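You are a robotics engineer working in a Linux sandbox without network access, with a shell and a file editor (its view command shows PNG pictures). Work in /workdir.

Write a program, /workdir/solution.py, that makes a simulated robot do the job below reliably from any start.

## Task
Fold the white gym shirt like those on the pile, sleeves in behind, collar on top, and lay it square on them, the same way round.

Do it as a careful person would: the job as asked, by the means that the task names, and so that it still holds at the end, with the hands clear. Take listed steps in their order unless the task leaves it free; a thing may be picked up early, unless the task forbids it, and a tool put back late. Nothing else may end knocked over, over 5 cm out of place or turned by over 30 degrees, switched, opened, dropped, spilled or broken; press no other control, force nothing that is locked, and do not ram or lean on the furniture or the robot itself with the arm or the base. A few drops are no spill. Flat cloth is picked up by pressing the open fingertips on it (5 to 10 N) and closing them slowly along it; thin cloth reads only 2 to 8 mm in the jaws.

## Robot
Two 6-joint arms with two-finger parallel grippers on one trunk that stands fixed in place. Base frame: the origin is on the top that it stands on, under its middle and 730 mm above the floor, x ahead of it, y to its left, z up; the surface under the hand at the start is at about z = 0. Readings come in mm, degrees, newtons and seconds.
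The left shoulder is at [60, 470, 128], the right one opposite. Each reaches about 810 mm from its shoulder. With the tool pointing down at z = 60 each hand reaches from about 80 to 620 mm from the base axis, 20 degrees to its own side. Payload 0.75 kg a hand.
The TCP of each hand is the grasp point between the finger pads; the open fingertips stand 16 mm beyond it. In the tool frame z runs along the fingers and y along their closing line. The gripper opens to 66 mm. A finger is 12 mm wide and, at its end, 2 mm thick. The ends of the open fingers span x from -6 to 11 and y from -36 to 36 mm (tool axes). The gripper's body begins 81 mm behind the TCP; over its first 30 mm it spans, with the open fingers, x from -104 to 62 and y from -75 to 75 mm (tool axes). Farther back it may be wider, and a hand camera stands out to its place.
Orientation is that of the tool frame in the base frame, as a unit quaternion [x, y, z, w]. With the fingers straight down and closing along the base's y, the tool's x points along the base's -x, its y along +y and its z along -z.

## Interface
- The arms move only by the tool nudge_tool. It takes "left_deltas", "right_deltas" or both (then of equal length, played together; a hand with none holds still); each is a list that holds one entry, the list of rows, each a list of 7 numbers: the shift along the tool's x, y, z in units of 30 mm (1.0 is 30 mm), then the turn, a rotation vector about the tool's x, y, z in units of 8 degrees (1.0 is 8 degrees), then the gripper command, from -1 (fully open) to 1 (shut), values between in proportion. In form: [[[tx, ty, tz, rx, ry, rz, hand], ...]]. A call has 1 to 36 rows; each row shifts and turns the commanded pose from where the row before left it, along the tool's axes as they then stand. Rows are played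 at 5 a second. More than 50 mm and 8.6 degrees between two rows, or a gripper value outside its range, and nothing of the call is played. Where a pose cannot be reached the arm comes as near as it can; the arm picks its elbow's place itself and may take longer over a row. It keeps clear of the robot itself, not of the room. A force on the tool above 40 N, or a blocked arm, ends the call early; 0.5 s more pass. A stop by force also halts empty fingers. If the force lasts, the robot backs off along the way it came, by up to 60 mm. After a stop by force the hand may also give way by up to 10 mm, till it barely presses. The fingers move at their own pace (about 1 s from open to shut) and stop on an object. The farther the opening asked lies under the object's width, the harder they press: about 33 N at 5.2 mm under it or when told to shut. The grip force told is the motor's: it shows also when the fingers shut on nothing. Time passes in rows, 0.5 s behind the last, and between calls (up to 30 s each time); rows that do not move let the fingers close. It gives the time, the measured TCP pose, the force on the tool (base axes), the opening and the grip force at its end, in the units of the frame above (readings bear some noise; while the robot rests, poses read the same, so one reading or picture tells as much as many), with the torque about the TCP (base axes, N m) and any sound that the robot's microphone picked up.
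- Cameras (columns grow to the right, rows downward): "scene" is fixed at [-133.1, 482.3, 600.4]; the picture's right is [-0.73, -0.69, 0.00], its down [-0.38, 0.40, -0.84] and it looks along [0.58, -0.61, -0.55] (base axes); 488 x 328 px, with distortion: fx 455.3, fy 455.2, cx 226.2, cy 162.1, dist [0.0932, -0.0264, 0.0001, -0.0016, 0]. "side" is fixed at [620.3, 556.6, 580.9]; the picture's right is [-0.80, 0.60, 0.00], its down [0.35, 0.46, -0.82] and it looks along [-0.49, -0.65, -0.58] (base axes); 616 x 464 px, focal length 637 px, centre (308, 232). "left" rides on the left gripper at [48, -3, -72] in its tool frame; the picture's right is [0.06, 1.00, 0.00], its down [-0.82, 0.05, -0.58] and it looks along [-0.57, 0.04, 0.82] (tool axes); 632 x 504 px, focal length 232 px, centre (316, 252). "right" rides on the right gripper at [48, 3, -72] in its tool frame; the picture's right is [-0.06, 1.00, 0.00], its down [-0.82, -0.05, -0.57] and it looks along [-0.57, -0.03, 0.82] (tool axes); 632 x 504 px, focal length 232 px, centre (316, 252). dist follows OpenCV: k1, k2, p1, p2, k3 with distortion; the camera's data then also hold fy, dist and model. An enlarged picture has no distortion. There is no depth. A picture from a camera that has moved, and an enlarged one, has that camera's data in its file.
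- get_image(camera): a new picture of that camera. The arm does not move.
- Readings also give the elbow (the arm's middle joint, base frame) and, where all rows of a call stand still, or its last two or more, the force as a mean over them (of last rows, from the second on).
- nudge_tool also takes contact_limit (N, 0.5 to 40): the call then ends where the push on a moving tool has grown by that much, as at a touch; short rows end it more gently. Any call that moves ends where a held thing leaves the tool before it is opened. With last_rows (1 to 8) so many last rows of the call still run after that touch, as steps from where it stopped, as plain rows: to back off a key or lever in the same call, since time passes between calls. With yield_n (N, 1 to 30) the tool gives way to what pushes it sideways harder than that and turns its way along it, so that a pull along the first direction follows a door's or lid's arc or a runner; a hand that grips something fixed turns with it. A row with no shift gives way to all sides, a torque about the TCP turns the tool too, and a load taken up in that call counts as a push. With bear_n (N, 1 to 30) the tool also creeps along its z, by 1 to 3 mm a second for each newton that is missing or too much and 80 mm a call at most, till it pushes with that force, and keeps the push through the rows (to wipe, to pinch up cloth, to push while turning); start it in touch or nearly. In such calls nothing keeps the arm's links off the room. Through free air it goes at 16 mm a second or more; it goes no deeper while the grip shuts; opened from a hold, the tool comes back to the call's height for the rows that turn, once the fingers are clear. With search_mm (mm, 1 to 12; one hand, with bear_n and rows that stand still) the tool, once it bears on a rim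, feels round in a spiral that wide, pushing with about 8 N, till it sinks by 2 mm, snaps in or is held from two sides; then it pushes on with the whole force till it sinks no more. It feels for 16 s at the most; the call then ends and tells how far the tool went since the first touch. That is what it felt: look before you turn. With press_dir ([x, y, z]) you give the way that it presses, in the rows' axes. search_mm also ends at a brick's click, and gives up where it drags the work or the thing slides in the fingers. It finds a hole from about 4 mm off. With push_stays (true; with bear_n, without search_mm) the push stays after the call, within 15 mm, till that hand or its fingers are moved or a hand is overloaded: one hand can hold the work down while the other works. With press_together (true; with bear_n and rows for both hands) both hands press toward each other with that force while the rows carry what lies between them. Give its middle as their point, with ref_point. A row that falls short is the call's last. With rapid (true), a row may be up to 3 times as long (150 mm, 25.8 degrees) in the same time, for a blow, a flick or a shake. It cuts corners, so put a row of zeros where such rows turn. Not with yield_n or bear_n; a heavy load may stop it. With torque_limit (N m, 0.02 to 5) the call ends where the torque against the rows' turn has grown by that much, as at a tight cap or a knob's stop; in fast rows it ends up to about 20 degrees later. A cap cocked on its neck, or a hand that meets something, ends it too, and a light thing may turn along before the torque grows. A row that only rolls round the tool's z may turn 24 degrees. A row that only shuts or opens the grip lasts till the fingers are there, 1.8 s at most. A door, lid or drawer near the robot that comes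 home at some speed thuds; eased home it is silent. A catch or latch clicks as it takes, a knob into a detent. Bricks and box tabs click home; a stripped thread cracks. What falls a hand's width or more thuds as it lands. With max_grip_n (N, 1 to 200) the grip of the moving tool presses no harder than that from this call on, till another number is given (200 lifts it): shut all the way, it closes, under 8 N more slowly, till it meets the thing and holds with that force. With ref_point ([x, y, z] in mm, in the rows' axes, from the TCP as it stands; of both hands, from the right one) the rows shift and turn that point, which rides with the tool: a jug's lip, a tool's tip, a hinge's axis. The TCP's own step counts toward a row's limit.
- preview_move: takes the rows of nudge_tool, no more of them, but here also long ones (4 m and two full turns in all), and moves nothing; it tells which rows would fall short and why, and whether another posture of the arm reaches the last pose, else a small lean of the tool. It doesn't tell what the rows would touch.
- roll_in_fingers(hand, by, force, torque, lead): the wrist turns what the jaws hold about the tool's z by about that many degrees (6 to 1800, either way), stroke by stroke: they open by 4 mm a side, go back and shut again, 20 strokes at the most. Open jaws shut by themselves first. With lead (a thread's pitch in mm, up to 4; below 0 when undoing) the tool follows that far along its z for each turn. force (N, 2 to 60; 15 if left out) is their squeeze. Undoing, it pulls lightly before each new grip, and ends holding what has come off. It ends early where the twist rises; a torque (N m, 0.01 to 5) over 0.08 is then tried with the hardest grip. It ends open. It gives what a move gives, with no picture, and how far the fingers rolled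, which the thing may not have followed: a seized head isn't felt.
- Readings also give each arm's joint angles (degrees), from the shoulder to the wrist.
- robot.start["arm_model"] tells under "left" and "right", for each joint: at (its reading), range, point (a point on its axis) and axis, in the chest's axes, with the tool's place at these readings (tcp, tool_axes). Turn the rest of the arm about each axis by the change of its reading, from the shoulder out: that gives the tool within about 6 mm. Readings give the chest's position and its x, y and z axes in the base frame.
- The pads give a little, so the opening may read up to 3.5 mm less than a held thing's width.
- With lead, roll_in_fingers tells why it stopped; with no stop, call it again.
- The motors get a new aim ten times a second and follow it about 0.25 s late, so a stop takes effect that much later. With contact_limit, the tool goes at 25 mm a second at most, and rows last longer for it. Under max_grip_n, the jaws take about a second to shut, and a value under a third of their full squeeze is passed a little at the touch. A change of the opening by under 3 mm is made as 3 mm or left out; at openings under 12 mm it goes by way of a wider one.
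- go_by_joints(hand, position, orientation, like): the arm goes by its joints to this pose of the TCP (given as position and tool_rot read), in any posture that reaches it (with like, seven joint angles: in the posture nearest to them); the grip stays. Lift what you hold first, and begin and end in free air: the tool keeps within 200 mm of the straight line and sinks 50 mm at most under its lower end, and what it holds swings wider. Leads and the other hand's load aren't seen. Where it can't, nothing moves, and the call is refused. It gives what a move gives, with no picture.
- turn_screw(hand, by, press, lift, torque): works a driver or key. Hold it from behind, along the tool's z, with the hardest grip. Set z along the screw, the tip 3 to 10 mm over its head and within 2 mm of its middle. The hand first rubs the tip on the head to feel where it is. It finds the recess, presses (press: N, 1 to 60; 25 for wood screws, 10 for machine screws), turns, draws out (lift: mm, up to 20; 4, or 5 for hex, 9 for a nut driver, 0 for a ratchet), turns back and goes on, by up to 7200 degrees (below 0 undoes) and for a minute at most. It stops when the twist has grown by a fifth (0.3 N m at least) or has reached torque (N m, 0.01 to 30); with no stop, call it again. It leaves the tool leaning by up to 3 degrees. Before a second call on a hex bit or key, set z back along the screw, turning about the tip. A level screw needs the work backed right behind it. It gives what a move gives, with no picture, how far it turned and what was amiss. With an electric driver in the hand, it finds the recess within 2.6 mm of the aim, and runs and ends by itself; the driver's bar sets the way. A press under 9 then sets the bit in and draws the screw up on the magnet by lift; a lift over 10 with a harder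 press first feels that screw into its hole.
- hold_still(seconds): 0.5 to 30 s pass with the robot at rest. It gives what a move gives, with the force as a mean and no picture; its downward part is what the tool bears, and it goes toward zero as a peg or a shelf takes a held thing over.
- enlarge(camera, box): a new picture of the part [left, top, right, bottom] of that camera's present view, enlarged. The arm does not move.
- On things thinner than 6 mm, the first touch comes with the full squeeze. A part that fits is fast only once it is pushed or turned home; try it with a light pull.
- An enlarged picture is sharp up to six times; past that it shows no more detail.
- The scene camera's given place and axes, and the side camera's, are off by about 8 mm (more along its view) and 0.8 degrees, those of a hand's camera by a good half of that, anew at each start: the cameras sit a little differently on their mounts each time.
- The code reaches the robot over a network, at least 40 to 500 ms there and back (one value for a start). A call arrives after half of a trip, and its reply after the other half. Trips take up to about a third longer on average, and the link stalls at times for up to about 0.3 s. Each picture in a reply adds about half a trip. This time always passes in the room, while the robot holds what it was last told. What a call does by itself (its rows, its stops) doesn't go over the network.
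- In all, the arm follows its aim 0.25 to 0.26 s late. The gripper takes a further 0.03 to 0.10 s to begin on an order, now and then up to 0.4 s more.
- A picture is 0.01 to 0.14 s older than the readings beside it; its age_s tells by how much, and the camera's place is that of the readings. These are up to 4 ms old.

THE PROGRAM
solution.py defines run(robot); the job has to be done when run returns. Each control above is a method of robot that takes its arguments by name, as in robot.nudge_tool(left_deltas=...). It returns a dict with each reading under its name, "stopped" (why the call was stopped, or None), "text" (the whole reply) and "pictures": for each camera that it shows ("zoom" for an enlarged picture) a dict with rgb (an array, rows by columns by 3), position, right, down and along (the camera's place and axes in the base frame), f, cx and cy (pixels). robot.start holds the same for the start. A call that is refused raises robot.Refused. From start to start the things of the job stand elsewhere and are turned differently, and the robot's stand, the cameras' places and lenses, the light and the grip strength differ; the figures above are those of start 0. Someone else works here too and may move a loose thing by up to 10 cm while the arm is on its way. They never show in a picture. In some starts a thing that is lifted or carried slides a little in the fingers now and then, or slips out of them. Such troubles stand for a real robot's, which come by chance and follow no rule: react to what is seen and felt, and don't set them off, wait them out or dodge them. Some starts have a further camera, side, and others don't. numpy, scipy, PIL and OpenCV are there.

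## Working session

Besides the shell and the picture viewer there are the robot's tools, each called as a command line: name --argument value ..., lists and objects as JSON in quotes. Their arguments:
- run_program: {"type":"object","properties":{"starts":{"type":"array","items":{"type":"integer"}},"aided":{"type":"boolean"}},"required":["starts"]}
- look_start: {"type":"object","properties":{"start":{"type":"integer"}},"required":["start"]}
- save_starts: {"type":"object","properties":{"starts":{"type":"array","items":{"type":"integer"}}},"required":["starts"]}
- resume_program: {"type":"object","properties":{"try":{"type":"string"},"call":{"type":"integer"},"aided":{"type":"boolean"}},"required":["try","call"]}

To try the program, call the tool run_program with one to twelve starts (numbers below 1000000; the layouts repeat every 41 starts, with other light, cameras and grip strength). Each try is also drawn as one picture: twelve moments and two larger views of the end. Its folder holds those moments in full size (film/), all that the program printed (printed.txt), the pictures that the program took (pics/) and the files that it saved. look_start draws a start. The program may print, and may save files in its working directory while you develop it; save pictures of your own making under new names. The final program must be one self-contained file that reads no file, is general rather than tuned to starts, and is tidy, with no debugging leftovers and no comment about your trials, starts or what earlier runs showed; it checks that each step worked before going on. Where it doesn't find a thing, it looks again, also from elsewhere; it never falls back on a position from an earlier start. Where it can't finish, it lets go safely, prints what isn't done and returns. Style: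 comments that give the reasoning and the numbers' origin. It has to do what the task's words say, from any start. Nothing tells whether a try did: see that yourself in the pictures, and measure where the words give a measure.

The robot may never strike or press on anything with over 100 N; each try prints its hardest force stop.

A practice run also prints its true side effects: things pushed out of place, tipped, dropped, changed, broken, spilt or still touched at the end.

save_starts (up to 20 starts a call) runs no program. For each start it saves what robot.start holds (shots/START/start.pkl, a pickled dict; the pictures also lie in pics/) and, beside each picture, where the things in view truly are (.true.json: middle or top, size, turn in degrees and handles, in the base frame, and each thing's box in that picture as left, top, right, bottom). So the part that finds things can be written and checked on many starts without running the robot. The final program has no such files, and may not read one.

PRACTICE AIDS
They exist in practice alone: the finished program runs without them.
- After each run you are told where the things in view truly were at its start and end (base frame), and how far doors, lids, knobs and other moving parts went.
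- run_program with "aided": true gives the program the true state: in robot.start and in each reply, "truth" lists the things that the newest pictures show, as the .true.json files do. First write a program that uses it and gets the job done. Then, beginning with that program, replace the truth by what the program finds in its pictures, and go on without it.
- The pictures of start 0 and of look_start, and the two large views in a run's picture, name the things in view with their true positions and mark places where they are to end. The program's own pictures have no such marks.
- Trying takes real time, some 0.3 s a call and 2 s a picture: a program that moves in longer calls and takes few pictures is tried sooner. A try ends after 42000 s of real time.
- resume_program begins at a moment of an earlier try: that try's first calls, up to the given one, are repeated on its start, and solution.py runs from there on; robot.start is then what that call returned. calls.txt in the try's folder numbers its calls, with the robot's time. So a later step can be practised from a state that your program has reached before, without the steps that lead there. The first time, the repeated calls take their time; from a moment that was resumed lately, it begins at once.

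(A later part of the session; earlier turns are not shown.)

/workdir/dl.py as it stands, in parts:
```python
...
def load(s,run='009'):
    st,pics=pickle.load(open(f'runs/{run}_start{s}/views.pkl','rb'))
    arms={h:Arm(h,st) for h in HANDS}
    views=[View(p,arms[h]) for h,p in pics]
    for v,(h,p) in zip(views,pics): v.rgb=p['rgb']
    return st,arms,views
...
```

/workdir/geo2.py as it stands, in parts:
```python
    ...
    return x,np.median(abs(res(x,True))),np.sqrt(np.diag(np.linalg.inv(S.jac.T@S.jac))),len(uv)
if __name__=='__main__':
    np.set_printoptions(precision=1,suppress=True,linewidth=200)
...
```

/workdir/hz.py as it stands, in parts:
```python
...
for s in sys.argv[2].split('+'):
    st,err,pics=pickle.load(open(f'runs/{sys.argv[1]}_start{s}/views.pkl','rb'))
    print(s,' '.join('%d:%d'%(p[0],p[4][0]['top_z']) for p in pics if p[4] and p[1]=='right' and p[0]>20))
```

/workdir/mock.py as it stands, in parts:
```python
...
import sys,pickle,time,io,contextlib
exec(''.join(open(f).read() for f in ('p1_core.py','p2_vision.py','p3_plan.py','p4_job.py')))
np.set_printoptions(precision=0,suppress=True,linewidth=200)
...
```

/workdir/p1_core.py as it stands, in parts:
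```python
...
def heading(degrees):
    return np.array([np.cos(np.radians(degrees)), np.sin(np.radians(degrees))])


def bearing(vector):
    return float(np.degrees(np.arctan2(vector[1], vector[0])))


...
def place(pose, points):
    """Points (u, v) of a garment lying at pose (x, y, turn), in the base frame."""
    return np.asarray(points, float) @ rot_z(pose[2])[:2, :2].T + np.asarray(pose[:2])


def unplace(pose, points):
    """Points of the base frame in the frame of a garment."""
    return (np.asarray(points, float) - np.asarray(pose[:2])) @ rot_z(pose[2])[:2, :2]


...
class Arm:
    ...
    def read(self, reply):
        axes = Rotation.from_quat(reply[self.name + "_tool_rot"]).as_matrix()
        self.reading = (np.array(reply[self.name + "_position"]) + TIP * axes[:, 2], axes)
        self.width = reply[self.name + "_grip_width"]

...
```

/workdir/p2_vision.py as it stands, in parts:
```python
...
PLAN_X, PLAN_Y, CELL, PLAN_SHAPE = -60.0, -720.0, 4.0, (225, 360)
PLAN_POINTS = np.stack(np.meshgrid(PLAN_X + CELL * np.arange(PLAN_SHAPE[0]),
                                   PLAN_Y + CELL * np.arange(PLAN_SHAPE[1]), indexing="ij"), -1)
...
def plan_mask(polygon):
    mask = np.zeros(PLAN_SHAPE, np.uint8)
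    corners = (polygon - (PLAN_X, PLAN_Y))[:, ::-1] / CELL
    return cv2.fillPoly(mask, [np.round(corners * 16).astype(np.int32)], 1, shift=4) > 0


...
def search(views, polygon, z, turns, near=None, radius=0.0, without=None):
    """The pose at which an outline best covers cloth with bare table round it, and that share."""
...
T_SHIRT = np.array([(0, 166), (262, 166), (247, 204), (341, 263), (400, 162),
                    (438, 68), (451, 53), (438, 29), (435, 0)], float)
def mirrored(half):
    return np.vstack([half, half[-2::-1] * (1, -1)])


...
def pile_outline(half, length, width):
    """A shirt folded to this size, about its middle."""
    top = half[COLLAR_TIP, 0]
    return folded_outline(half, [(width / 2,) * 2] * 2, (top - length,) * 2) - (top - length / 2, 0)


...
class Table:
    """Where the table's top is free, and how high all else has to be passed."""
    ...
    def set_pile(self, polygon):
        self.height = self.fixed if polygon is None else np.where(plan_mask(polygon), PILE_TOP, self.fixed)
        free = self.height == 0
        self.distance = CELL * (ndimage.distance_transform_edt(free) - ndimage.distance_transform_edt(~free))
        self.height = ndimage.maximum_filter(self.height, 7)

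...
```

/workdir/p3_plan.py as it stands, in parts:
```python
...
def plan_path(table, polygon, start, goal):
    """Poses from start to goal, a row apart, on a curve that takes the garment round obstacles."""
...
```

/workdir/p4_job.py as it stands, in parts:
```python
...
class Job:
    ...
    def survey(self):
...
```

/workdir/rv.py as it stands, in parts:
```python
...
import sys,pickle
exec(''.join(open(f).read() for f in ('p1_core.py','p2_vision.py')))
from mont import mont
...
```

View /workdir/v/show.png

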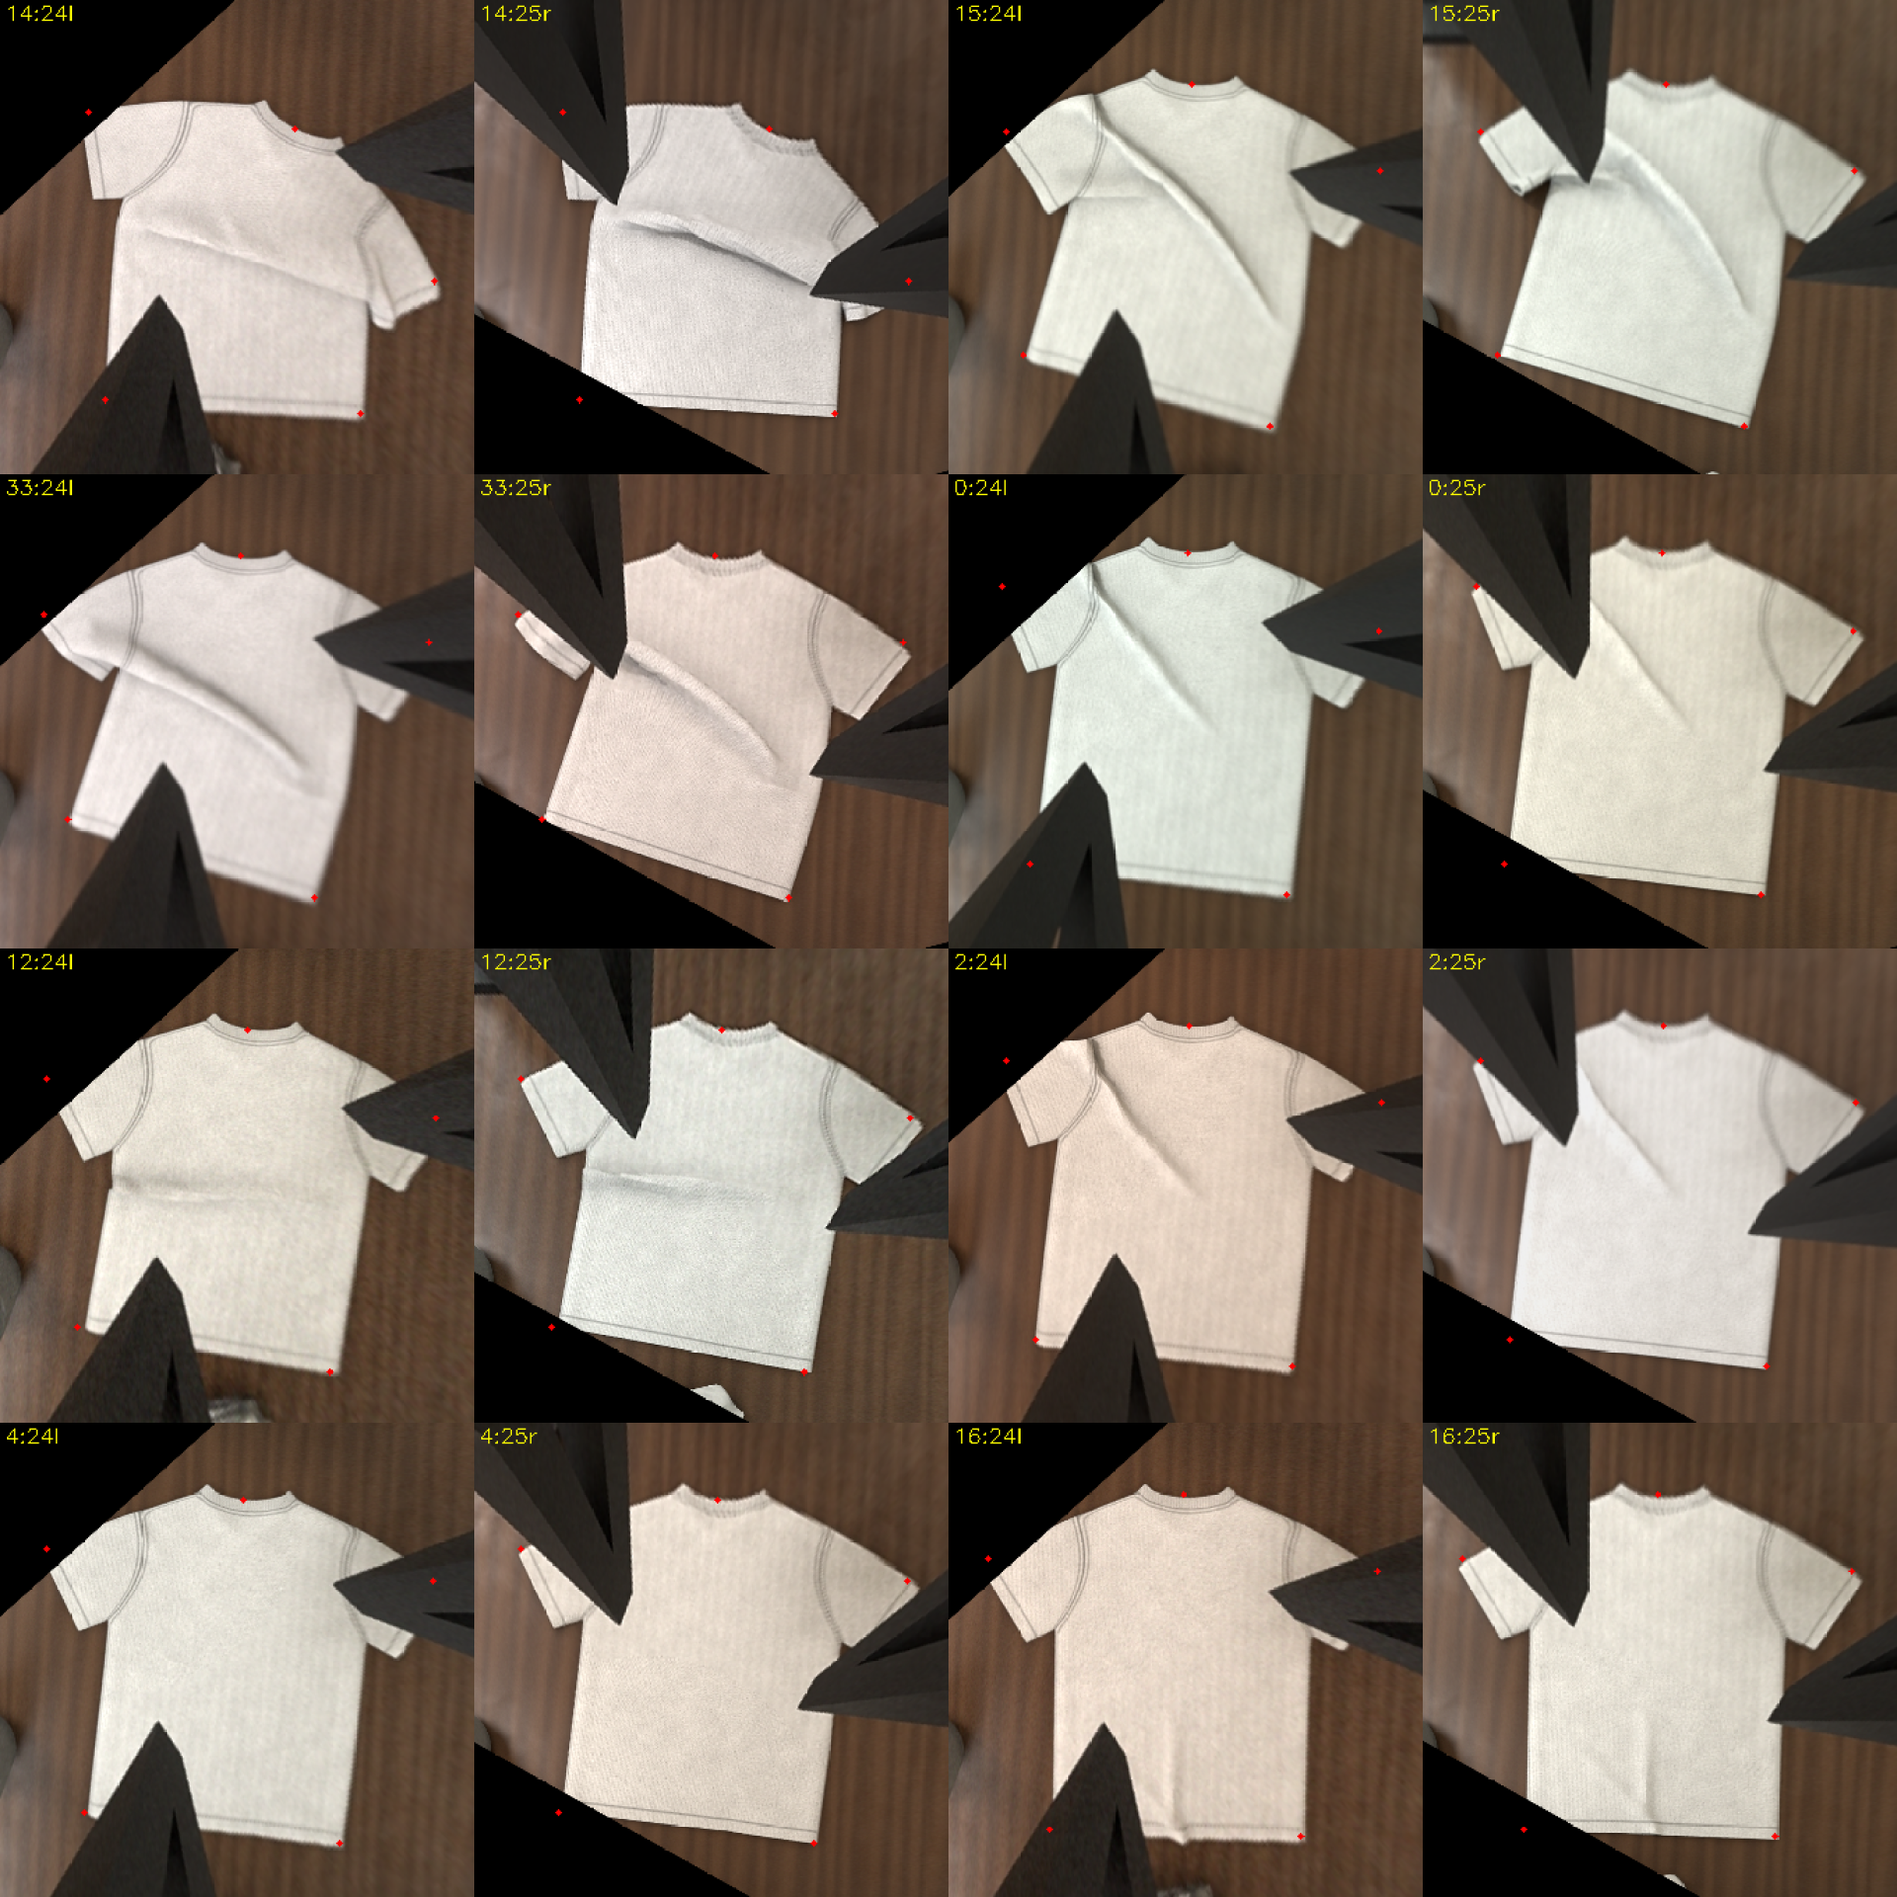

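```bash
cd /workdir; for s in 0 4 16 8; do sed -n '/^slide/,/^measure/p' runs/013_start$s/log.txt | head -20 | grep -vE "pic left" | cut -c1-170 | sed -n '1p;8,13p;17,19p'; done; grep -A12 "^slide" runs/013_start0/log.txt | sed -n '15,28p' | cut -c1-170
```

```text
slide [135.3 118.8   1. ] -> [ 340. -112.   90.] {'left': array([392.4, 105.7]), 'right': array([ 35. , -52.8])} 23
  #21 nudge_tool rows=5 {'bear_n': 3.0} t=27.6 (+1.6) wall=132
      l tip [525.7 230.8   2.6] err [  0.5   0.3 -10.4] rot [-0.2 -0.3 -0. ] F [ 1.7 -1.4  5.3] w 19.7
      r tip [170.4  67.2  -0. ] err [ -0.1  -0.2 -12.5] rot [ 0. -0.  0.] F [1.3 2.  3.5] w 20.3
  #22 nudge_tool rows=22 {'bear_n': 3.0} t=32.6 (+5.0) wall=481
      l tip [239.1 283.4   1.7] err [ 4.8  3.  -0.9] rot [ 0.5 -0.  -0.2] F [ 5.1 -2.7  5.1] w 19.7
      r tip [387.6 -74.9  -0.3] err [-5.2  2.1 -0.3] rot [0.3 0.2 0.1] F [-6.3 -6.4  6.9] w 20.3
  #25 pic right [[471, -122, 2], [140, -83, 2], [104, 276, 2], [590, 218, 2]] [343.0, 320.0, 2.0] 20.0
measure [ 340. -112.   90.    0.    0.    0.    0.    0.    0.] -> [ 306.9 -103.6   82.9    0.     0.     0.     0.     0.     0. ] borne 0.85
slide [ 312.7 -119.2   84.6] -> [588.  -8. 180.] {'left': array([408.6,   0. ]), 'right': array([85.,  0.])} 24
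slide [198.6 140.3  -8.5] -> [ 340. -112.   90.] {'left': array([390.2, 105.5]), 'right': array([ 35. , -26.4])} 25
  #21 nudge_tool rows=5 {'bear_n': 3.0} t=29.6 (+1.7) wall=170
      l tip [599.1 188.9   3.1] err [ 4.1 -1.8 -4.5] rot [-0.4 -0.7  0.3] F [-8.5  3.   5.5] w 19.5
      r tip [226.  108.1   3.9] err [ 1.7  1.9 -6. ] rot [0.3 0.  0.1] F [-2.1 -8.8  5.4] w 20.2
  #22 nudge_tool rows=24 {'bear_n': 3.0} t=35.1 (+5.5) wall=518
      l tip [240.7 277.3   1.4] err [ 6.2 -0.9 -1.7] rot [ 0.1 -0.4 -0.4] F [ 5.4 -2.5  7.3] w 19.3
      r tip [364.4 -74.5   1.9] err [-2.1  2.5 -1.9] rot [0.3 0.1 0.2] F [-5.5 -4.5  5.1] w 20.2
  #25 pic right [[472, -122, 2], [143, -83, 2], [94, 258, 2], [593, 216, 2]] [348.0, 321.0, 2.0] 7.0
measure [ 340. -112.   90.    0.    0.    0.    0.    0.    0.] -> [ 312.7 -110.9   84.4    0.     0.     0.     0.     0.     0. ] borne 0.96
slide [ 313.6 -119.4   86.1] -> [588.  -8. 180.] {'left': array([407.,   0.]), 'right': array([85.,  0.])} 24
slide [124.9  60.1   0.7] -> [ 340. -112.   90.] {'left': array([390.9, 105.7]), 'right': array([64.7, 52.8])} 23
  #21 nudge_tool rows=5 {'bear_n': 3.0} t=38.8 (+2.0) wall=217
      l tip [514.7 169.7   1.9] err [ 1.1 -0.6 -8.1] rot [-0.3 -0.4 -0.2] F [ 0.1 -1.   9.1] w 19.9
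      r tip [187.1 113.2   2.8] err [ 0.6  2.  -7.2] rot [ 0.4 -0.   0. ] F [-0.5 -3.3  6.9] w 20.7
  #22 nudge_tool rows=22 {'bear_n': 3.0} t=44.4 (+5.6) wall=584
      l tip [238.3 281.9   2. ] err [4.  3.1 0.2] rot [ 0.5  0.  -0.2] F [4.4 0.4 8.3] w 19.5
      r tip [283.6 -44.8   0.8] err [-3.7  2.6 -2. ] rot [-0.8  0.8 -0.1] F [0.8 6.5 5.9] w 19.9
  #25 pic right [[489, -113, 2], [165, -104, 2], [85, 244, 2], [587, 229, 2]] [338.0, 327.0, 2.0] 11.0
measure [ 340. -112.   90.    0.    0.    0.    0.    0.    0.] -> [ 330.2 -112.3   88.5    0.     0.     0.     0.     0.     0. ] borne 1.00
slide [ 331.  -119.4   89.7] -> [588.  -8. 180.] {'left': array([406.8,   0. ]), 'right': array([85.,  0.])} 23
slide [145.7  63.8   8.9] -> [ 340. -112.   90.] {'left': array([364.2, 159.3]), 'right': array([35.,  0.])} 21
  #21 nudge_tool rows=5 {'bear_n': 3.0} t=28.9 (+1.6) wall=142
      l tip [482.3 277.2   0.7] err [ 0.1  0.3 -9.6] rot [ 0.1 -0.1  0. ] F [ 0.9 -1.6  3.4] w 19.9
      r tip [180.8  70.   -0.2] err [ -1.    1.4 -12.1] rot [ 0.3 -0.1  0.1] F [ 2.1  5.2 12.3] w 19.8
  #22 nudge_tool rows=20 {'bear_n': 3.0} t=33.5 (+4.6) wall=430
      l tip [183.8 254.1   0.9] err [3.1 1.9 0.2] rot [ 0.3 -0.2  0.1] F [3.3 0.7 7.9] w 19.8
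      r tip [333.5 -76.7   1.7] err [-6.5  0.4  2. ] rot [-0.   0.6  0. ] F [-5.3 -5.2  4.2] w 19.6
  #25 pic right [[478, -127, 2], [158, -104, 2], [90, 243, 2], [594, 212, 2]] [347.0, 315.0, 2.0] 14.0
measure [ 340. -112.   90.    0.    0.    0.    0.    0.    0.] -> [ 322.2 -121.4   86.9    0.     0.     0.     0.     0.     0. ] borne 0.98
slide [ 319.4 -127.7   86.5] -> [596.  -8. 180.] {'left': array([410.3,   0. ]), 'right': array([85.,  0.])} 24
slide [ 312.7 -119.2   84.6] -> [588.  -8. 180.] {'left': array([408.6,   0. ]), 'right': array([85.,  0.])} 24
  #52 nudge_tool rows=15 {} t=72.6 (+4.1) wall=1375
      l tip [353.4 286.1  60.9] err [ 2.  -1.6  8.9] rot [-1.1 -0.8  0.2] F [ 1.8 -1.4  2.6] w 20.6
      r tip [320.7 -30.5  72.3] err [-0.1  4.  20.2] rot [ 2.  -1.3  0.1] F [1.3 0.7 1.8] w 19.4
  #53 nudge_tool rows=3 {} t=73.8 (+1.2) wall=1379
      l tip [350.9 287.4  16.7] err [-0.5 -0.2 -0.3] rot [-0.3  0.2  0.1] F [0.1 0.  1.6] w 20.6
      r tip [319.8 -32.8  12.5] err [-1.   1.8 -4.5] rot [-0.   0.2 -0. ] F [0.4 1.6 2.8] w 19.4
  #54 nudge_tool rows=5 {'bear_n': 3.0} t=75.3 (+1.5) wall=1406
      l tip [350.9 287.4  10.4] err [-0.1 -0.1 -6.3] rot [ 0.   0.  -0.2] F [ 1.  -0.8  2.4] w 20.6
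      r tip [320.4 -33.1   0.8] err [  0.6  -0.3 -11.7] rot [0. 0. 0.] F [1.1 1.2 1.7] w 19.4
  #55 nudge_tool rows=23 {'bear_n': 3.0} t=80.6 (+5.3) wall=1607
      l tip [180.5  -4.7  -1.9] err [  1.1   3.3 -12.2] rot [ 0.6 -0.5  0.2] F [-0.9  7.8  6.4] w 19.7
      r tip [499.3 -11.5   7.7] err [-3.6 -3.6  6.9] rot [-0.5  0.2 -0.1] F [-0.6 -0.2  1.5] w 19.4
--
```

```bash
cd /workdir; python3 - <<'E'
import glob,json,pickle,numpy as np
SV=pickle.load(open('v/survey.pkl','rb'))
exec(open('p1_core.py').read())
rows=[]
for n in range(40):
    th={}
    for f in glob.glob(f'shots/{n}/pics/*.true.json'):
        for t in json.load(open(f))['things']: th[(t['name'],tuple(t['centre']))]=t
    t=[t for t in th.values() if 'neck' in t][0]; oc=np.array(t['own_corners'])[:,:2]; o=(oc[0]+oc[1])/2
    ps=[t for t in th.values() if t['name'].startswith('folded')]
    p=max(ps,key=lambda t:t['centre'][2]); bk=[t for t in th.values() if 'basket' in t['name']][0]['centre']
    pile=np.r_[p['centre'][:2],p['yaw']+90]
    far=place(pile,[(114+25+215,95),(114+25+215,-95)])
    rows.append((pile[0],n,pile,np.r_[o,bearing((oc[2]+oc[3])/2-o)],far[:,0].max(),far[:,1].min(),np.linalg.norm(place(pile,(-110,0))-(60,-470))))
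np.set_printoptions(precision=0,suppress=True)
for r in sorted(rows,key=lambda r:r[:2]): print(r[1],'pile',r[2],'shirt',r[3],'far x %.0f ymin %.0f  near-end dist %.0f'%r[4:])
E
```

```text
17 pile [ 139. -260.   -8.] shirt [60. 95.  8.] far x 503 ymin -403  near-end dist 227
32 pile [ 168. -194.  -30.] shirt [155. 128.  14.] far x 522 ymin -453  near-end dist 331
11 pile [ 178. -245.   -4.] shirt [204. 207. -24.] far x 538 ymin -364  near-end dist 233
37 pile [ 191. -239.   -8.] shirt [204.  65.  -4.] far x 555 ymin -382  near-end dist 247
36 pile [ 210. -239.   28.] shirt [111.  65.   4.] far x 567 ymin -157  near-end dist 187
19 pile [ 211. -263.  -14.] shirt [143. 156. -10.] far x 577 ymin -441  near-end dist 238
28 pile [ 211. -249.   13.] shirt [177.  84.  11.] far x 577 ymin -262  near-end dist 201
34 pile [ 211. -167.   22.] shirt [146. 136.  -2.] far x 575 ymin -122  near-end dist 266
2 pile [ 218. -269.   -2.] shirt [145. 110.   2.] far x 575 ymin -376  near-end dist 210
10 pile [ 238. -241.  -19.] shirt [185. 144.   8.] far x 604 ymin -446  near-end dist 275
14 pile [ 246. -242.   23.] shirt [118. 134.  -8.] far x 609 ymin -191  near-end dist 204
12 pile [ 259. -235.    8.] shirt [148.  89.  21.] far x 623 ymin -280  near-end dist 237
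20 pile [ 274. -377.   11.] shirt [113.  72.  -2.] far x 640 ymin -403  near-end dist 128
8 pile [ 275. -315.   17.] shirt [147.  66.   8.] far x 641 ymin -302  near-end dist 165
4 pile [ 276. -285.   -8.] shirt [195. 140.  -8.] far x 640 ymin -428  near-end dist 227
16 pile [ 279. -260.   13.] shirt [124.  64.   1.] far x 645 ymin -273  near-end dist 216
38 pile [ 287. -295.   -5.] shirt [185.  32.   3.] far x 648 ymin -420  near-end dist 219
33 pile [ 288. -297.    9.] shirt [110. 168. -16.] far x 653 ymin -335  near-end dist 196
7 pile [ 291. -322.  -25.] shirt [148.  94.   1.] far x 652 ymin -558  near-end dist 235
13 pile [ 295. -388.   -8.] shirt [142.  50.   6.] far x 659 ymin -531  near-end dist 159
21 pile [ 298. -245.  -10.] shirt [130. 194. -12.] far x 663 ymin -400  near-end dist 276
22 pile [ 310. -362.    2.] shirt [200.  78.  -8.] far x 667 ymin -445  near-end dist 175
27 pile [ 315. -386.   10.] shirt [80. 83. -3.] far x 680 ymin -418  near-end dist 160
25 pile [ 321. -415.  -18.] shirt [152. 162. -25.] far x 687 ymin -615  near-end dist 180
39 pile [ 321. -321.   -2.] shirt [170.  58.   3.] far x 678 ymin -428  near-end dist 215
23 pile [ 322. -308.  -28.] shirt [120.  42.  17.] far x 679 ymin -558  near-end dist 270
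0 pile [ 324. -340.   -3.] shirt [135. 120.   1.] far x 682 ymin -453  near-end dist 205
3 pile [ 328. -445.   -8.] shirt [156. -14.   7.] far x 692 ymin -588  near-end dist 164
5 pile [ 331. -371.   -6.] shirt [206. 100.  -2.] far x 693 ymin -502  near-end dist 196
15 pile [ 331. -289.   16.] shirt [ 89. 174.  -7.] far x 697 ymin -283  near-end dist 224
30 pile [ 337. -442.  -22.] shirt [ 96. 100.   2.] far x 701 ymin -663  near-end dist 188
18 pile [ 363. -354.    4.] shirt [152. 104. -16.] far x 723 ymin -424  near-end dist 222
9 pile [ 370. -293.   -6.] shirt [172. 170. -11.] far x 732 ymin -424  near-end dist 275
35 pile [ 386. -349.    7.] shirt [138.  40.  11.] far x 749 ymin -400  near-end dist 242
6 pile [ 395. -409.   14.] shirt [156. 142. -22.] far x 761 ymin -416  near-end dist 231
31 pile [ 396. -267.  -18.] shirt [192. 210.  -8.] far x 762 ymin -467  near-end dist 331
26 pile [ 398. -356.   -9.] shirt [224.  40.   2.] far x 763 ymin -505  near-end dist 264
1 pile [ 399. -407.   15.] shirt [188.  -2.   9.] far x 766 ymin -407  near-end dist 235
29 pile [ 401. -396.   28.] shirt [110. 116.  -8.] far x 758 ymin -314  near-end dist 245
24 pile [ 435. -301.  -12.] shirt [116. 165. -12.] far x 801 ymin -468  near-end dist 329
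```

```bash
cd /workdir; cat > bk.py <<'E'
import sys,pickle,re,glob
exec(''.join(open(f).read() for f in ('p1_core.py','p2_vision.py','p3_plan.py')))
np.set_printoptions(precision=0,suppress=True,linewidth=200)
def buckling(polygon, path, spots):
    cells = PLAN_POINTS[::5, ::5][plan_mask(polygon)[::5, ::5]]
    size = 5 * CELL
    risks = np.zeros((len(path) - 1, 24, len(spots)))
    moves = np.array([unplace(a, place(b, cells)) - cells for a, b in zip(path, path[1:])])
    friction = -moves / np.linalg.norm(moves, axis=2, keepdims=True)
    for k in range(24):
        normal, tangent = heading(15 * k), heading(15 * k + 90)
        s, t = cells @ normal, cells @ tangent
        cuts = np.arange(s.max() - size, s.min(), -size)
        depth = s - cuts[:, None]
        low = np.where(abs(depth) < size, t, np.inf).min(1, keepdims=True) - size / 2
        high = np.where(abs(depth) < size, t, -np.inf).max(1, keepdims=True) + size / 2
        push, side = -friction @ normal, friction @ tangent
        free = depth > 0
        work = np.maximum(push @ (free * (t - low)).T + side @ (free * depth).T,
                          push @ (free * (high - t)).T - side @ (free * depth).T)
        worst = np.maximum.accumulate(2 * size ** 2 * work / (high - low).T ** 2, axis=1)
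        risks[:, k] = [np.interp(-spots @ normal, -cuts, w) for w in worst]
    return np.array([np.minimum(r[:, :, None], r[:, None]).max(0) for r in risks])
if __name__=='__main__':
  SV=pickle.load(open('v/survey.pkl','rb'))
  out=[]
  for d in sorted(glob.glob('runs/01[1-3]_start*')):
    log=open(d+'/log.txt').read(); m=re.search(r"^slide \[(.*?)\] -> \[(.*?)\] \{'left': array\(\[(.*?)\]\), 'right': array\(\[(.*?)\]\)",log,re.M)
    if not m: print(d,re.search('slide.*',log).group(0)); continue
    a,b,l,r=[np.array(g.replace(',',' ').split(),float) for g in m.groups()]
    st,err,pics=pickle.load(open(d+'/views.pkl','rb')); p=[p for p in pics if p[0]>20 and p[4]][0]
    T=Table.__new__(Table); T.fixed=np.zeros(PLAN_SHAPE); T.fixed[np.linalg.norm(PLAN_POINTS,axis=2)<55]=600; T.set_pile(place(p[3]['pile'],pile_outline(T_SHIRT,221,180)))
    path=plan_path(T,mirrored(T_SHIRT),a,b); k=buckling(mirrored(T_SHIRT),path[::3],np.array([l,r]))[:,0,1]
    out.append((k.mean(),d[5:],l,r,k,p[4][0]['top_z'],re.search(r'borne (.*)',log).group(1)))
  for o in sorted(out,key=lambda o:o[0]): print('%.0f'%o[0],*o[1:])
E
python3 bk.py
```

```text
80 011_start4 [355. 131.] [ 40. -98.] [69. 74. 78. 81. 83. 85. 85. 84.] 7.0 0.95
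81 012_start4 [355. 131.] [ 40. -98.] [71. 76. 79. 82. 84. 85. 85. 83.] 7.0 0.97
83 012_start15 [358.  98.] [ 75. -98.] [85. 85. 86. 85. 84. 82. 80. 78.] 15.0 0.86
84 011_start15 [357.  98.] [ 75. -98.] [87. 88. 87. 87. 85. 83. 80. 77.] 14.0 0.93
85 011_start0 [392.  98.] [ 40. -98.] [83. 82. 83. 84. 85. 86. 87.] 21.0 0.79
86 012_start33 [390.  99.] [ 75. -66.] [82. 81. 83. 85. 87. 88. 90. 91.] 20.0 0.80
87 011_start5 [356. 131.] [  40. -131.] [78. 82. 86. 89. 91. 92. 91.] 7.0 0.93
87 011_start19 [390.  98.] [ 40. -98.] [83. 84. 86. 87. 89. 90. 90. 90.] 25.0 0.73
89 011_start9 [355.  98.] [ 40. -98.] [86. 82. 84. 87. 90. 92. 93. 94.] 12.0 0.96
89 012_start5 [356. 131.] [ 40. -98.] [82. 86. 90. 92. 93. 92. 90.] 7.0 1.00
91 013_start2 [391. 106.] [ 35. -53.] [98. 95. 92. 89. 88. 87. 86.] 23.0 0.85
91 012_start9 [355.  98.] [ 40. -98.] [82. 84. 88. 91. 93. 95. 96. 96.] 11.0 0.98
91 011_start2 [391.  99.] [ 40. -99.] [85. 88. 90. 92. 93. 94. 94.] 20.0 0.86
92 013_start4 [390. 106.] [ 35. -26.] [108. 100.  94.  89.  86.  85.  86.  87.] 7.0 0.96
95 011_start13 [390.  99.] [ 40. -99.] [103. 102.  99.  96.  92.  86.  84.] 7.0 1.00
95 012_start12 [390.  98.] [ 40. -98.] [ 99.  92.  89.  93. 101.] 14.0 0.97
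95 013_start0 [392. 106.] [ 35. -53.] [101.  99.  97.  94.  93.  91.  90.] 20.0 0.85
95 012_start0 [392.  65.] [ 40. -65.] [91. 92. 94. 96. 97. 97. 98.] 21.0 0.82
97 013_start5 [361. 158.] [35.  0.] [106.  98.  93.  91.  92.  95. 105.] 7.0 1.00
98 011_start7 [393. 100.] [  40. -100.] [95. 97. 98. 99. 99. 98. 96.] 8.0 1.00
98 012_start13 [390.  99.] [ 40. -99.] [108. 107. 104. 100.  95.  90.  83.] 7.0 1.00
99 013_start33 [361. 158.] [ 154. -106.] [103. 101.  99.  98.  97.  97.  97.  97.] 35.0 0.63
99 012_start7 [393. 100.] [  40. -100.] [ 98.  99. 100. 101. 100.  98.  96.] 9.0 1.00
99 011_start8 [393.  66.] [ 40. -66.] [ 98.  99. 100. 100. 100.  99.] 16.0 0.94
107 011_start20 [391.  66.] [ 75. -66.] [106. 103. 102. 103. 107. 111. 115.] 21.0 0.70
108 013_start7 [393. 106.] [ 35. -27.] [112. 110. 108. 107. 106. 107. 108.] 8.0 1.00
110 012_start14 [392.  66.] [ 75. -66.] [160. 144. 124. 103.  86.  87.  82.  92.] 24.0 0.70
114 012_start16 [391.  99.] [ 40. -99.] [160. 142. 120.  97.  87.  97.  95.] 7.0 1.00
114 011_start1 [354.  99.] [ 40. -99.] [121. 122. 120. 116. 109.  99.] 9.0 1.00
115 012_start1 [354.  99.] [ 40. -99.] [123. 124. 121. 116. 108.  98.] 9.0 1.00
130 013_start16 [391. 106.] [65. 53.] [ 91.  82. 107. 147. 168. 170. 141.] 11.0 1.00
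138 013_start12 [242. 132.] [ 35. -53.] [170. 162. 145. 120.  92.] 22.0 0.81
139 013_start13 [360. 158.] [35.  0.] [124. 126. 131. 137. 144. 152. 160.] 11.0 0.99
139 013_start8 [364. 159.] [35.  0.] [139. 138. 137. 138. 140. 143.] 14.0 0.98
160 013_start15 [392. 106.] [ 154. -132.] [147. 150. 153. 157. 161. 166. 171. 176.] 26.0 0.57
195 013_start14 [213. 132.] [  65. -132.] [210. 237. 251. 250. 228. 185. 127.  70.] 25.0 0.51
```

```bash
cd /workdir; cp p4_job.py old_p4_run013.py; cp p3_plan.py old_p3_run013.py; grep -n "^P = " -A3 old_p4_run012.py; sed -n '/def hem_grips/,$p' old_p4_run012.py | head -120; grep -h "^fold\|PINCH\|measure" runs/012_start{0,4,5}/log.txt | cut -c1-170 | grep -A8 "^measure \[5" | head -40
```

```text
5:P = dict(out=8, jaws=42, comp=1.0, close=4, force=7.0, roll=35, rise=0.9, slack=0.08, slack2=0.05, low=14, allow=4, sallow=24, tipout=3, tipu=11, hemu=18,
6-         hout=8, hjaws=46, hrise=0.75, hroll=25, hlow=26, hallow=10, pin=34, pout=14, proll=30, over=15, stop=99, two=False, push=0, bow=15, layrows=14, hangroll=0, inset=20, endz=14)
7-
8-# Fingertips, yaw and lean for the first pictures: they cover the table from several sides, and
```

```bash
cd /workdir; grep -n "    def \|^def " old_p4_run012.py; sed -n '/def fold_hem/,/def lay/p' old_p4_run012.py | head -70; sed -n '/def push/,$p' old_p4_run012.py | head -40; cat runs/012_start*/printed.txt | head -20; for s in 0 4 5 7 9 13; do grep -E "PINCH|measure" runs/012_start$s/log.txt | tail -n +6| sed 's/measure.*->//' | tr '\n' '|' | cut -c1-420; echo; done
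```

```text
24:    def __init__(self, robot):
31:    def snap(self, hands):
34:    def survey(self):
52:    def outline(self):
55:    def middle(self):
59:    def measure(self, views, loose):
63:        def unpack(values):
77:    def look(self, first=None, loose=()):
97:    def slide(self, turn, needs, spots):
110:    def onward(self, hand, steps):
114:    def press(self, steps, force):
122:    def pinch(self, grips, axes, outward, jaws, thick=0.0):
124:        def steps(hand, jaws):
152:    def release(self, hands, opening=26.0):
160:    def fold(self, grips, outward, spans, rise, roll, low, jaws, rows, thick=0.0):
162:        def track(hand, axes, roll, rows):
181:    def peek(self, more=()):
188:    def side_grips(self, k):
193:    def fold_sides(self):
210:    def fold_hem(self):
224:    def carry(self):
235:        def station(origin, u, z, roll):
250:        def go(first, rows, left=None):
286:def run(robot):
    def fold_hem(self):
        top = self.half[COLLAR_TIP, 0]
        end = top - self.size[0] - 10
        grips = {"right": np.array([P['hjaws'] - P['hout'], self.sides[0][0] - 18]), "left": np.array([P['hjaws'] - P['hout'], 18 - self.sides[1][0]])}
        needs = [(g, self.arms[h].shoulder, 240, 610) for h, g in grips.items()]
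        needs += [((top, g[1]), np.zeros(2), 190, 999) for g in grips.values()]
        needs += [((end, 0), self.arms["right"].shoulder, 240, 580)]
        self.slide(175, needs, np.c_[np.r_[np.linspace(35, 135, 5), top - 45], np.zeros(6)])
        spans = {h: 2 * (end - g[0]) - P['hallow'] for h, g in grips.items()}
        first = self.fold(grips, self.pose[2] + 180, spans, P['hrise'], P['hroll'], P['hlow'], P['hjaws'], 20, 4.0)
        self.end = (end, end)
        self.look(first, ["end"])
        self.peek()

    def carry(self):
        arm = self.arms["right"]
        top, end = self.half[COLLAR_TIP, 0], np.mean(self.end)
        a, b = (np.interp(end, (0, top), side) for side in self.sides)
        centre, wide = (a - b) / 2, (a + b) / 2 - P['inset']
        across = {"left": wide, "right": -wide} if P['two'] else {"right": 0.0}
        arms = {h: self.arms[h] for h in across}
        grips = {h: np.array([np.interp(centre - v, (-b, a), self.end[::-1]) + P['pin'], centre - v]) for h, v in across.items()}
        length = top - end - P['pin']
        hang = length + PILE_TOP + 45

        def station(origin, u, z, roll):
            return {h: at_height(place(origin, (u, v)), z) for h, v in across.items()}, origin[2], roll

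        here = np.array([*place(self.pose, (top, centre)), wrap(self.pose[2] + 180)])
        there = np.array([*place(self.pile, (self.size[0] / 2, 0)), self.pile[2]])
        low = PILE_TOP + P['endz']
        stations = [station(here, length, 8, 0), station(here, 0.75 * length, 0.55 * length, 0), station(here, 0.45 * length, hang - 30, P['hangroll']),
                    station(there, P['over'], hang, P['hangroll']), station(there, P['over'], length + PILE_TOP, P['hangroll']),
                    station(there, (P['over'] - length) / 2 - P['bow'], (length + PILE_TOP + low) / 2 + P['bow'], (P['proll'] + P['hangroll']) / 2),
                    station(there, -length, low, P['proll'])]
        steps = plan_carry(arms, self.table, stations)
        for h, t in steps.items():
            print('carry', h, [(s[0].round().tolist(), '%.0f' % arms[h].slack(*s[:2]), (s[1][:, 2] * 100).round().tolist()) for s in t])
        self.pinch(grips, {h: t[0][1] for h, t in steps.items()}, self.pose[2] + 180, P['pin'] + P['pout'], 10.0)

        def go(first, rows, left=None):
            tracks = {h: [] for h in arms}
            for k, count in enumerate(rows, first):
                for h in arms:
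                    tracks[h] += line(tracks[h][-1] if tracks[h] else self.rig.step(h), steps[h][k], count)
            if left is not None and not P['two']:
                tracks["left"] = line(self.rig.step("left"), left, sum(rows))
            self.rig.play(tracks)

        go(1, (7, 7), (np.array([330., 260, 200]), tool(-110, 45), OPEN))
        self.peek(HANDS)
        go(3, (14,), (np.array([*(self.pile[:2] + (40, 340)), 170]), tool(-90, 45), OPEN))
        self.peek(HANDS)
        go(4, (3, P['layrows'] // 2))
        self.peek(HANDS)
        go(6, (P['layrows'] // 2,))
        self.peek(HANDS)
        self.rig.travel({"right": view_step(arm, self.pile[:2], 0, 260), "left": (np.array([300., 250, 250]), tool(-45), OPEN)},
                        first=self.release(arms, 36.0), height=150)
        self.peek(["right"])
        self.rig.travel({"right": (at_height(self.pile[:2] - 40 * heading(self.pile[2] + 90), 200), tool(self.pile[2] + 90), OPEN)})
        self.snap(["right"])
        if P['push']:
            way = self.pile[2] - 90
            a = (at_height(self.pile[:2] - heading(way) * (self.size[1] / 2 + 35), 12), tool(way, 30), OPEN)
            b = (a[0] + at_height(heading(way) * (P['push'] + 30), 0), a[1], OPEN)
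            self.rig.travel({"right": backed(a, 50)}, height=150)
            self.rig.play({"right": line(self.rig.step("right"), a, 3)})
            self.snap(["right"])
            self.rig.play({"right": line(a, b, 10)})
{}
{'pin': 50, 'pout': 14}
{'two': True, 'pin': 44, 'hjaws': 40}
{'pin': 44, 'pout': 20, 'proll': 0, 'hout': 0}
{'two': True, 'push': 70}
{'two': True, 'push': 70, 'pin': 26, 'rise': 0.75}
{'two': True, 'push': 70, 'over': 35, 'hout': 16}
{'two': True, 'inset': 28, 'bow': 30}
{'over': 60, 'rise': 0.75}
{'proll': 60, 'hangroll': 40, 'hrise': 0.6}
{'pin': 24, 'pout': 16, 'bow': 35, 'hjaws': 56}
{'layrows': 6, 'bow': 0, 'hrise': 0.9}
 [608.3 -18.9 176.    7.7   9.2  97.5  73.   94.  115.5] borne 0.92|PINCH 0 46 {'right': 0.3, 'left': 0.0}|PINCH 1 56 {'right': 1.7, 'left': 2.0}| [609.  -33.  173.  200.  219.9  93.3  78.6  92.8 114.2] borne 0.92|PINCH 0 48 {'right': 3.5}|

 [611.9  -6.1 177.7   5.7  11.8  98.2  77.2  97.8 103.6] borne 0.94|PINCH 0 46 {'right': 2.9, 'left': 1.3}|PINCH 1 56 {'left': 1.9}| [617.   -9.3 176.9 202.9 206.4  93.1  83.5  94.7 103.3] borne 0.98|PINCH 0 48 {'right': 5.1}|

 [610.9 -24.3 176.3   7.7  12.6  92.2  82.9 109.8  92.6] borne 0.93|PINCH 0 46 {'right': 2.6, 'left': 0.0}|PINCH 1 56 {'left': 2.3}| [614.9 -29.1 175.  206.  215.1  86.   85.3 107.7  92. ] borne 0.99|PINCH 0 48 {'right': 5.2}|

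 [610.6 -16.1 175.8  10.2  12.6 101.8  81.5 102.  103.9] borne 0.91|PINCH 0 56 {'right': 3.5, 'left': 0.0}|PINCH 1 66 {'left': 2.2}| [611.5 -21.5 174.  195.9 211.6  95.3  86.6 100.1 101.4] borne 0.99|PINCH 0 40 {'right': 2.9}|

 [609.1 -25.5 174.6   8.2  12.9  99.4  79.9 100.1  98.9] borne 0.92|PINCH 0 46 {'right': 2.4, 'left': 0.0}|PINCH 1 56 {'left': 0.0}|PINCH 2 66 {'left': 0.0}| [612.7 -29.6 173.  175.5 208.   95.4  92.  100.4  97.8] borne 0.90|PINCH 0 48 {'right': 0.0}|PINCH 1 58 {'right': 3.6}|

 [611.5 -20.1 176.2   5.6  10.5  97.4  80.8 101.4  95.1] borne 0.96|PINCH 0 46 {'right': 5.5, 'left': 0.0}|PINCH 1 56 {'left': 0.0}|PINCH 2 66 {'left': 0.0}| [615.7 -40.4 171.8 206.5 199.1  94.3  83.7  99.9  93.6] borne 0.98|PINCH 0 64 {'right': 4.1}|
```

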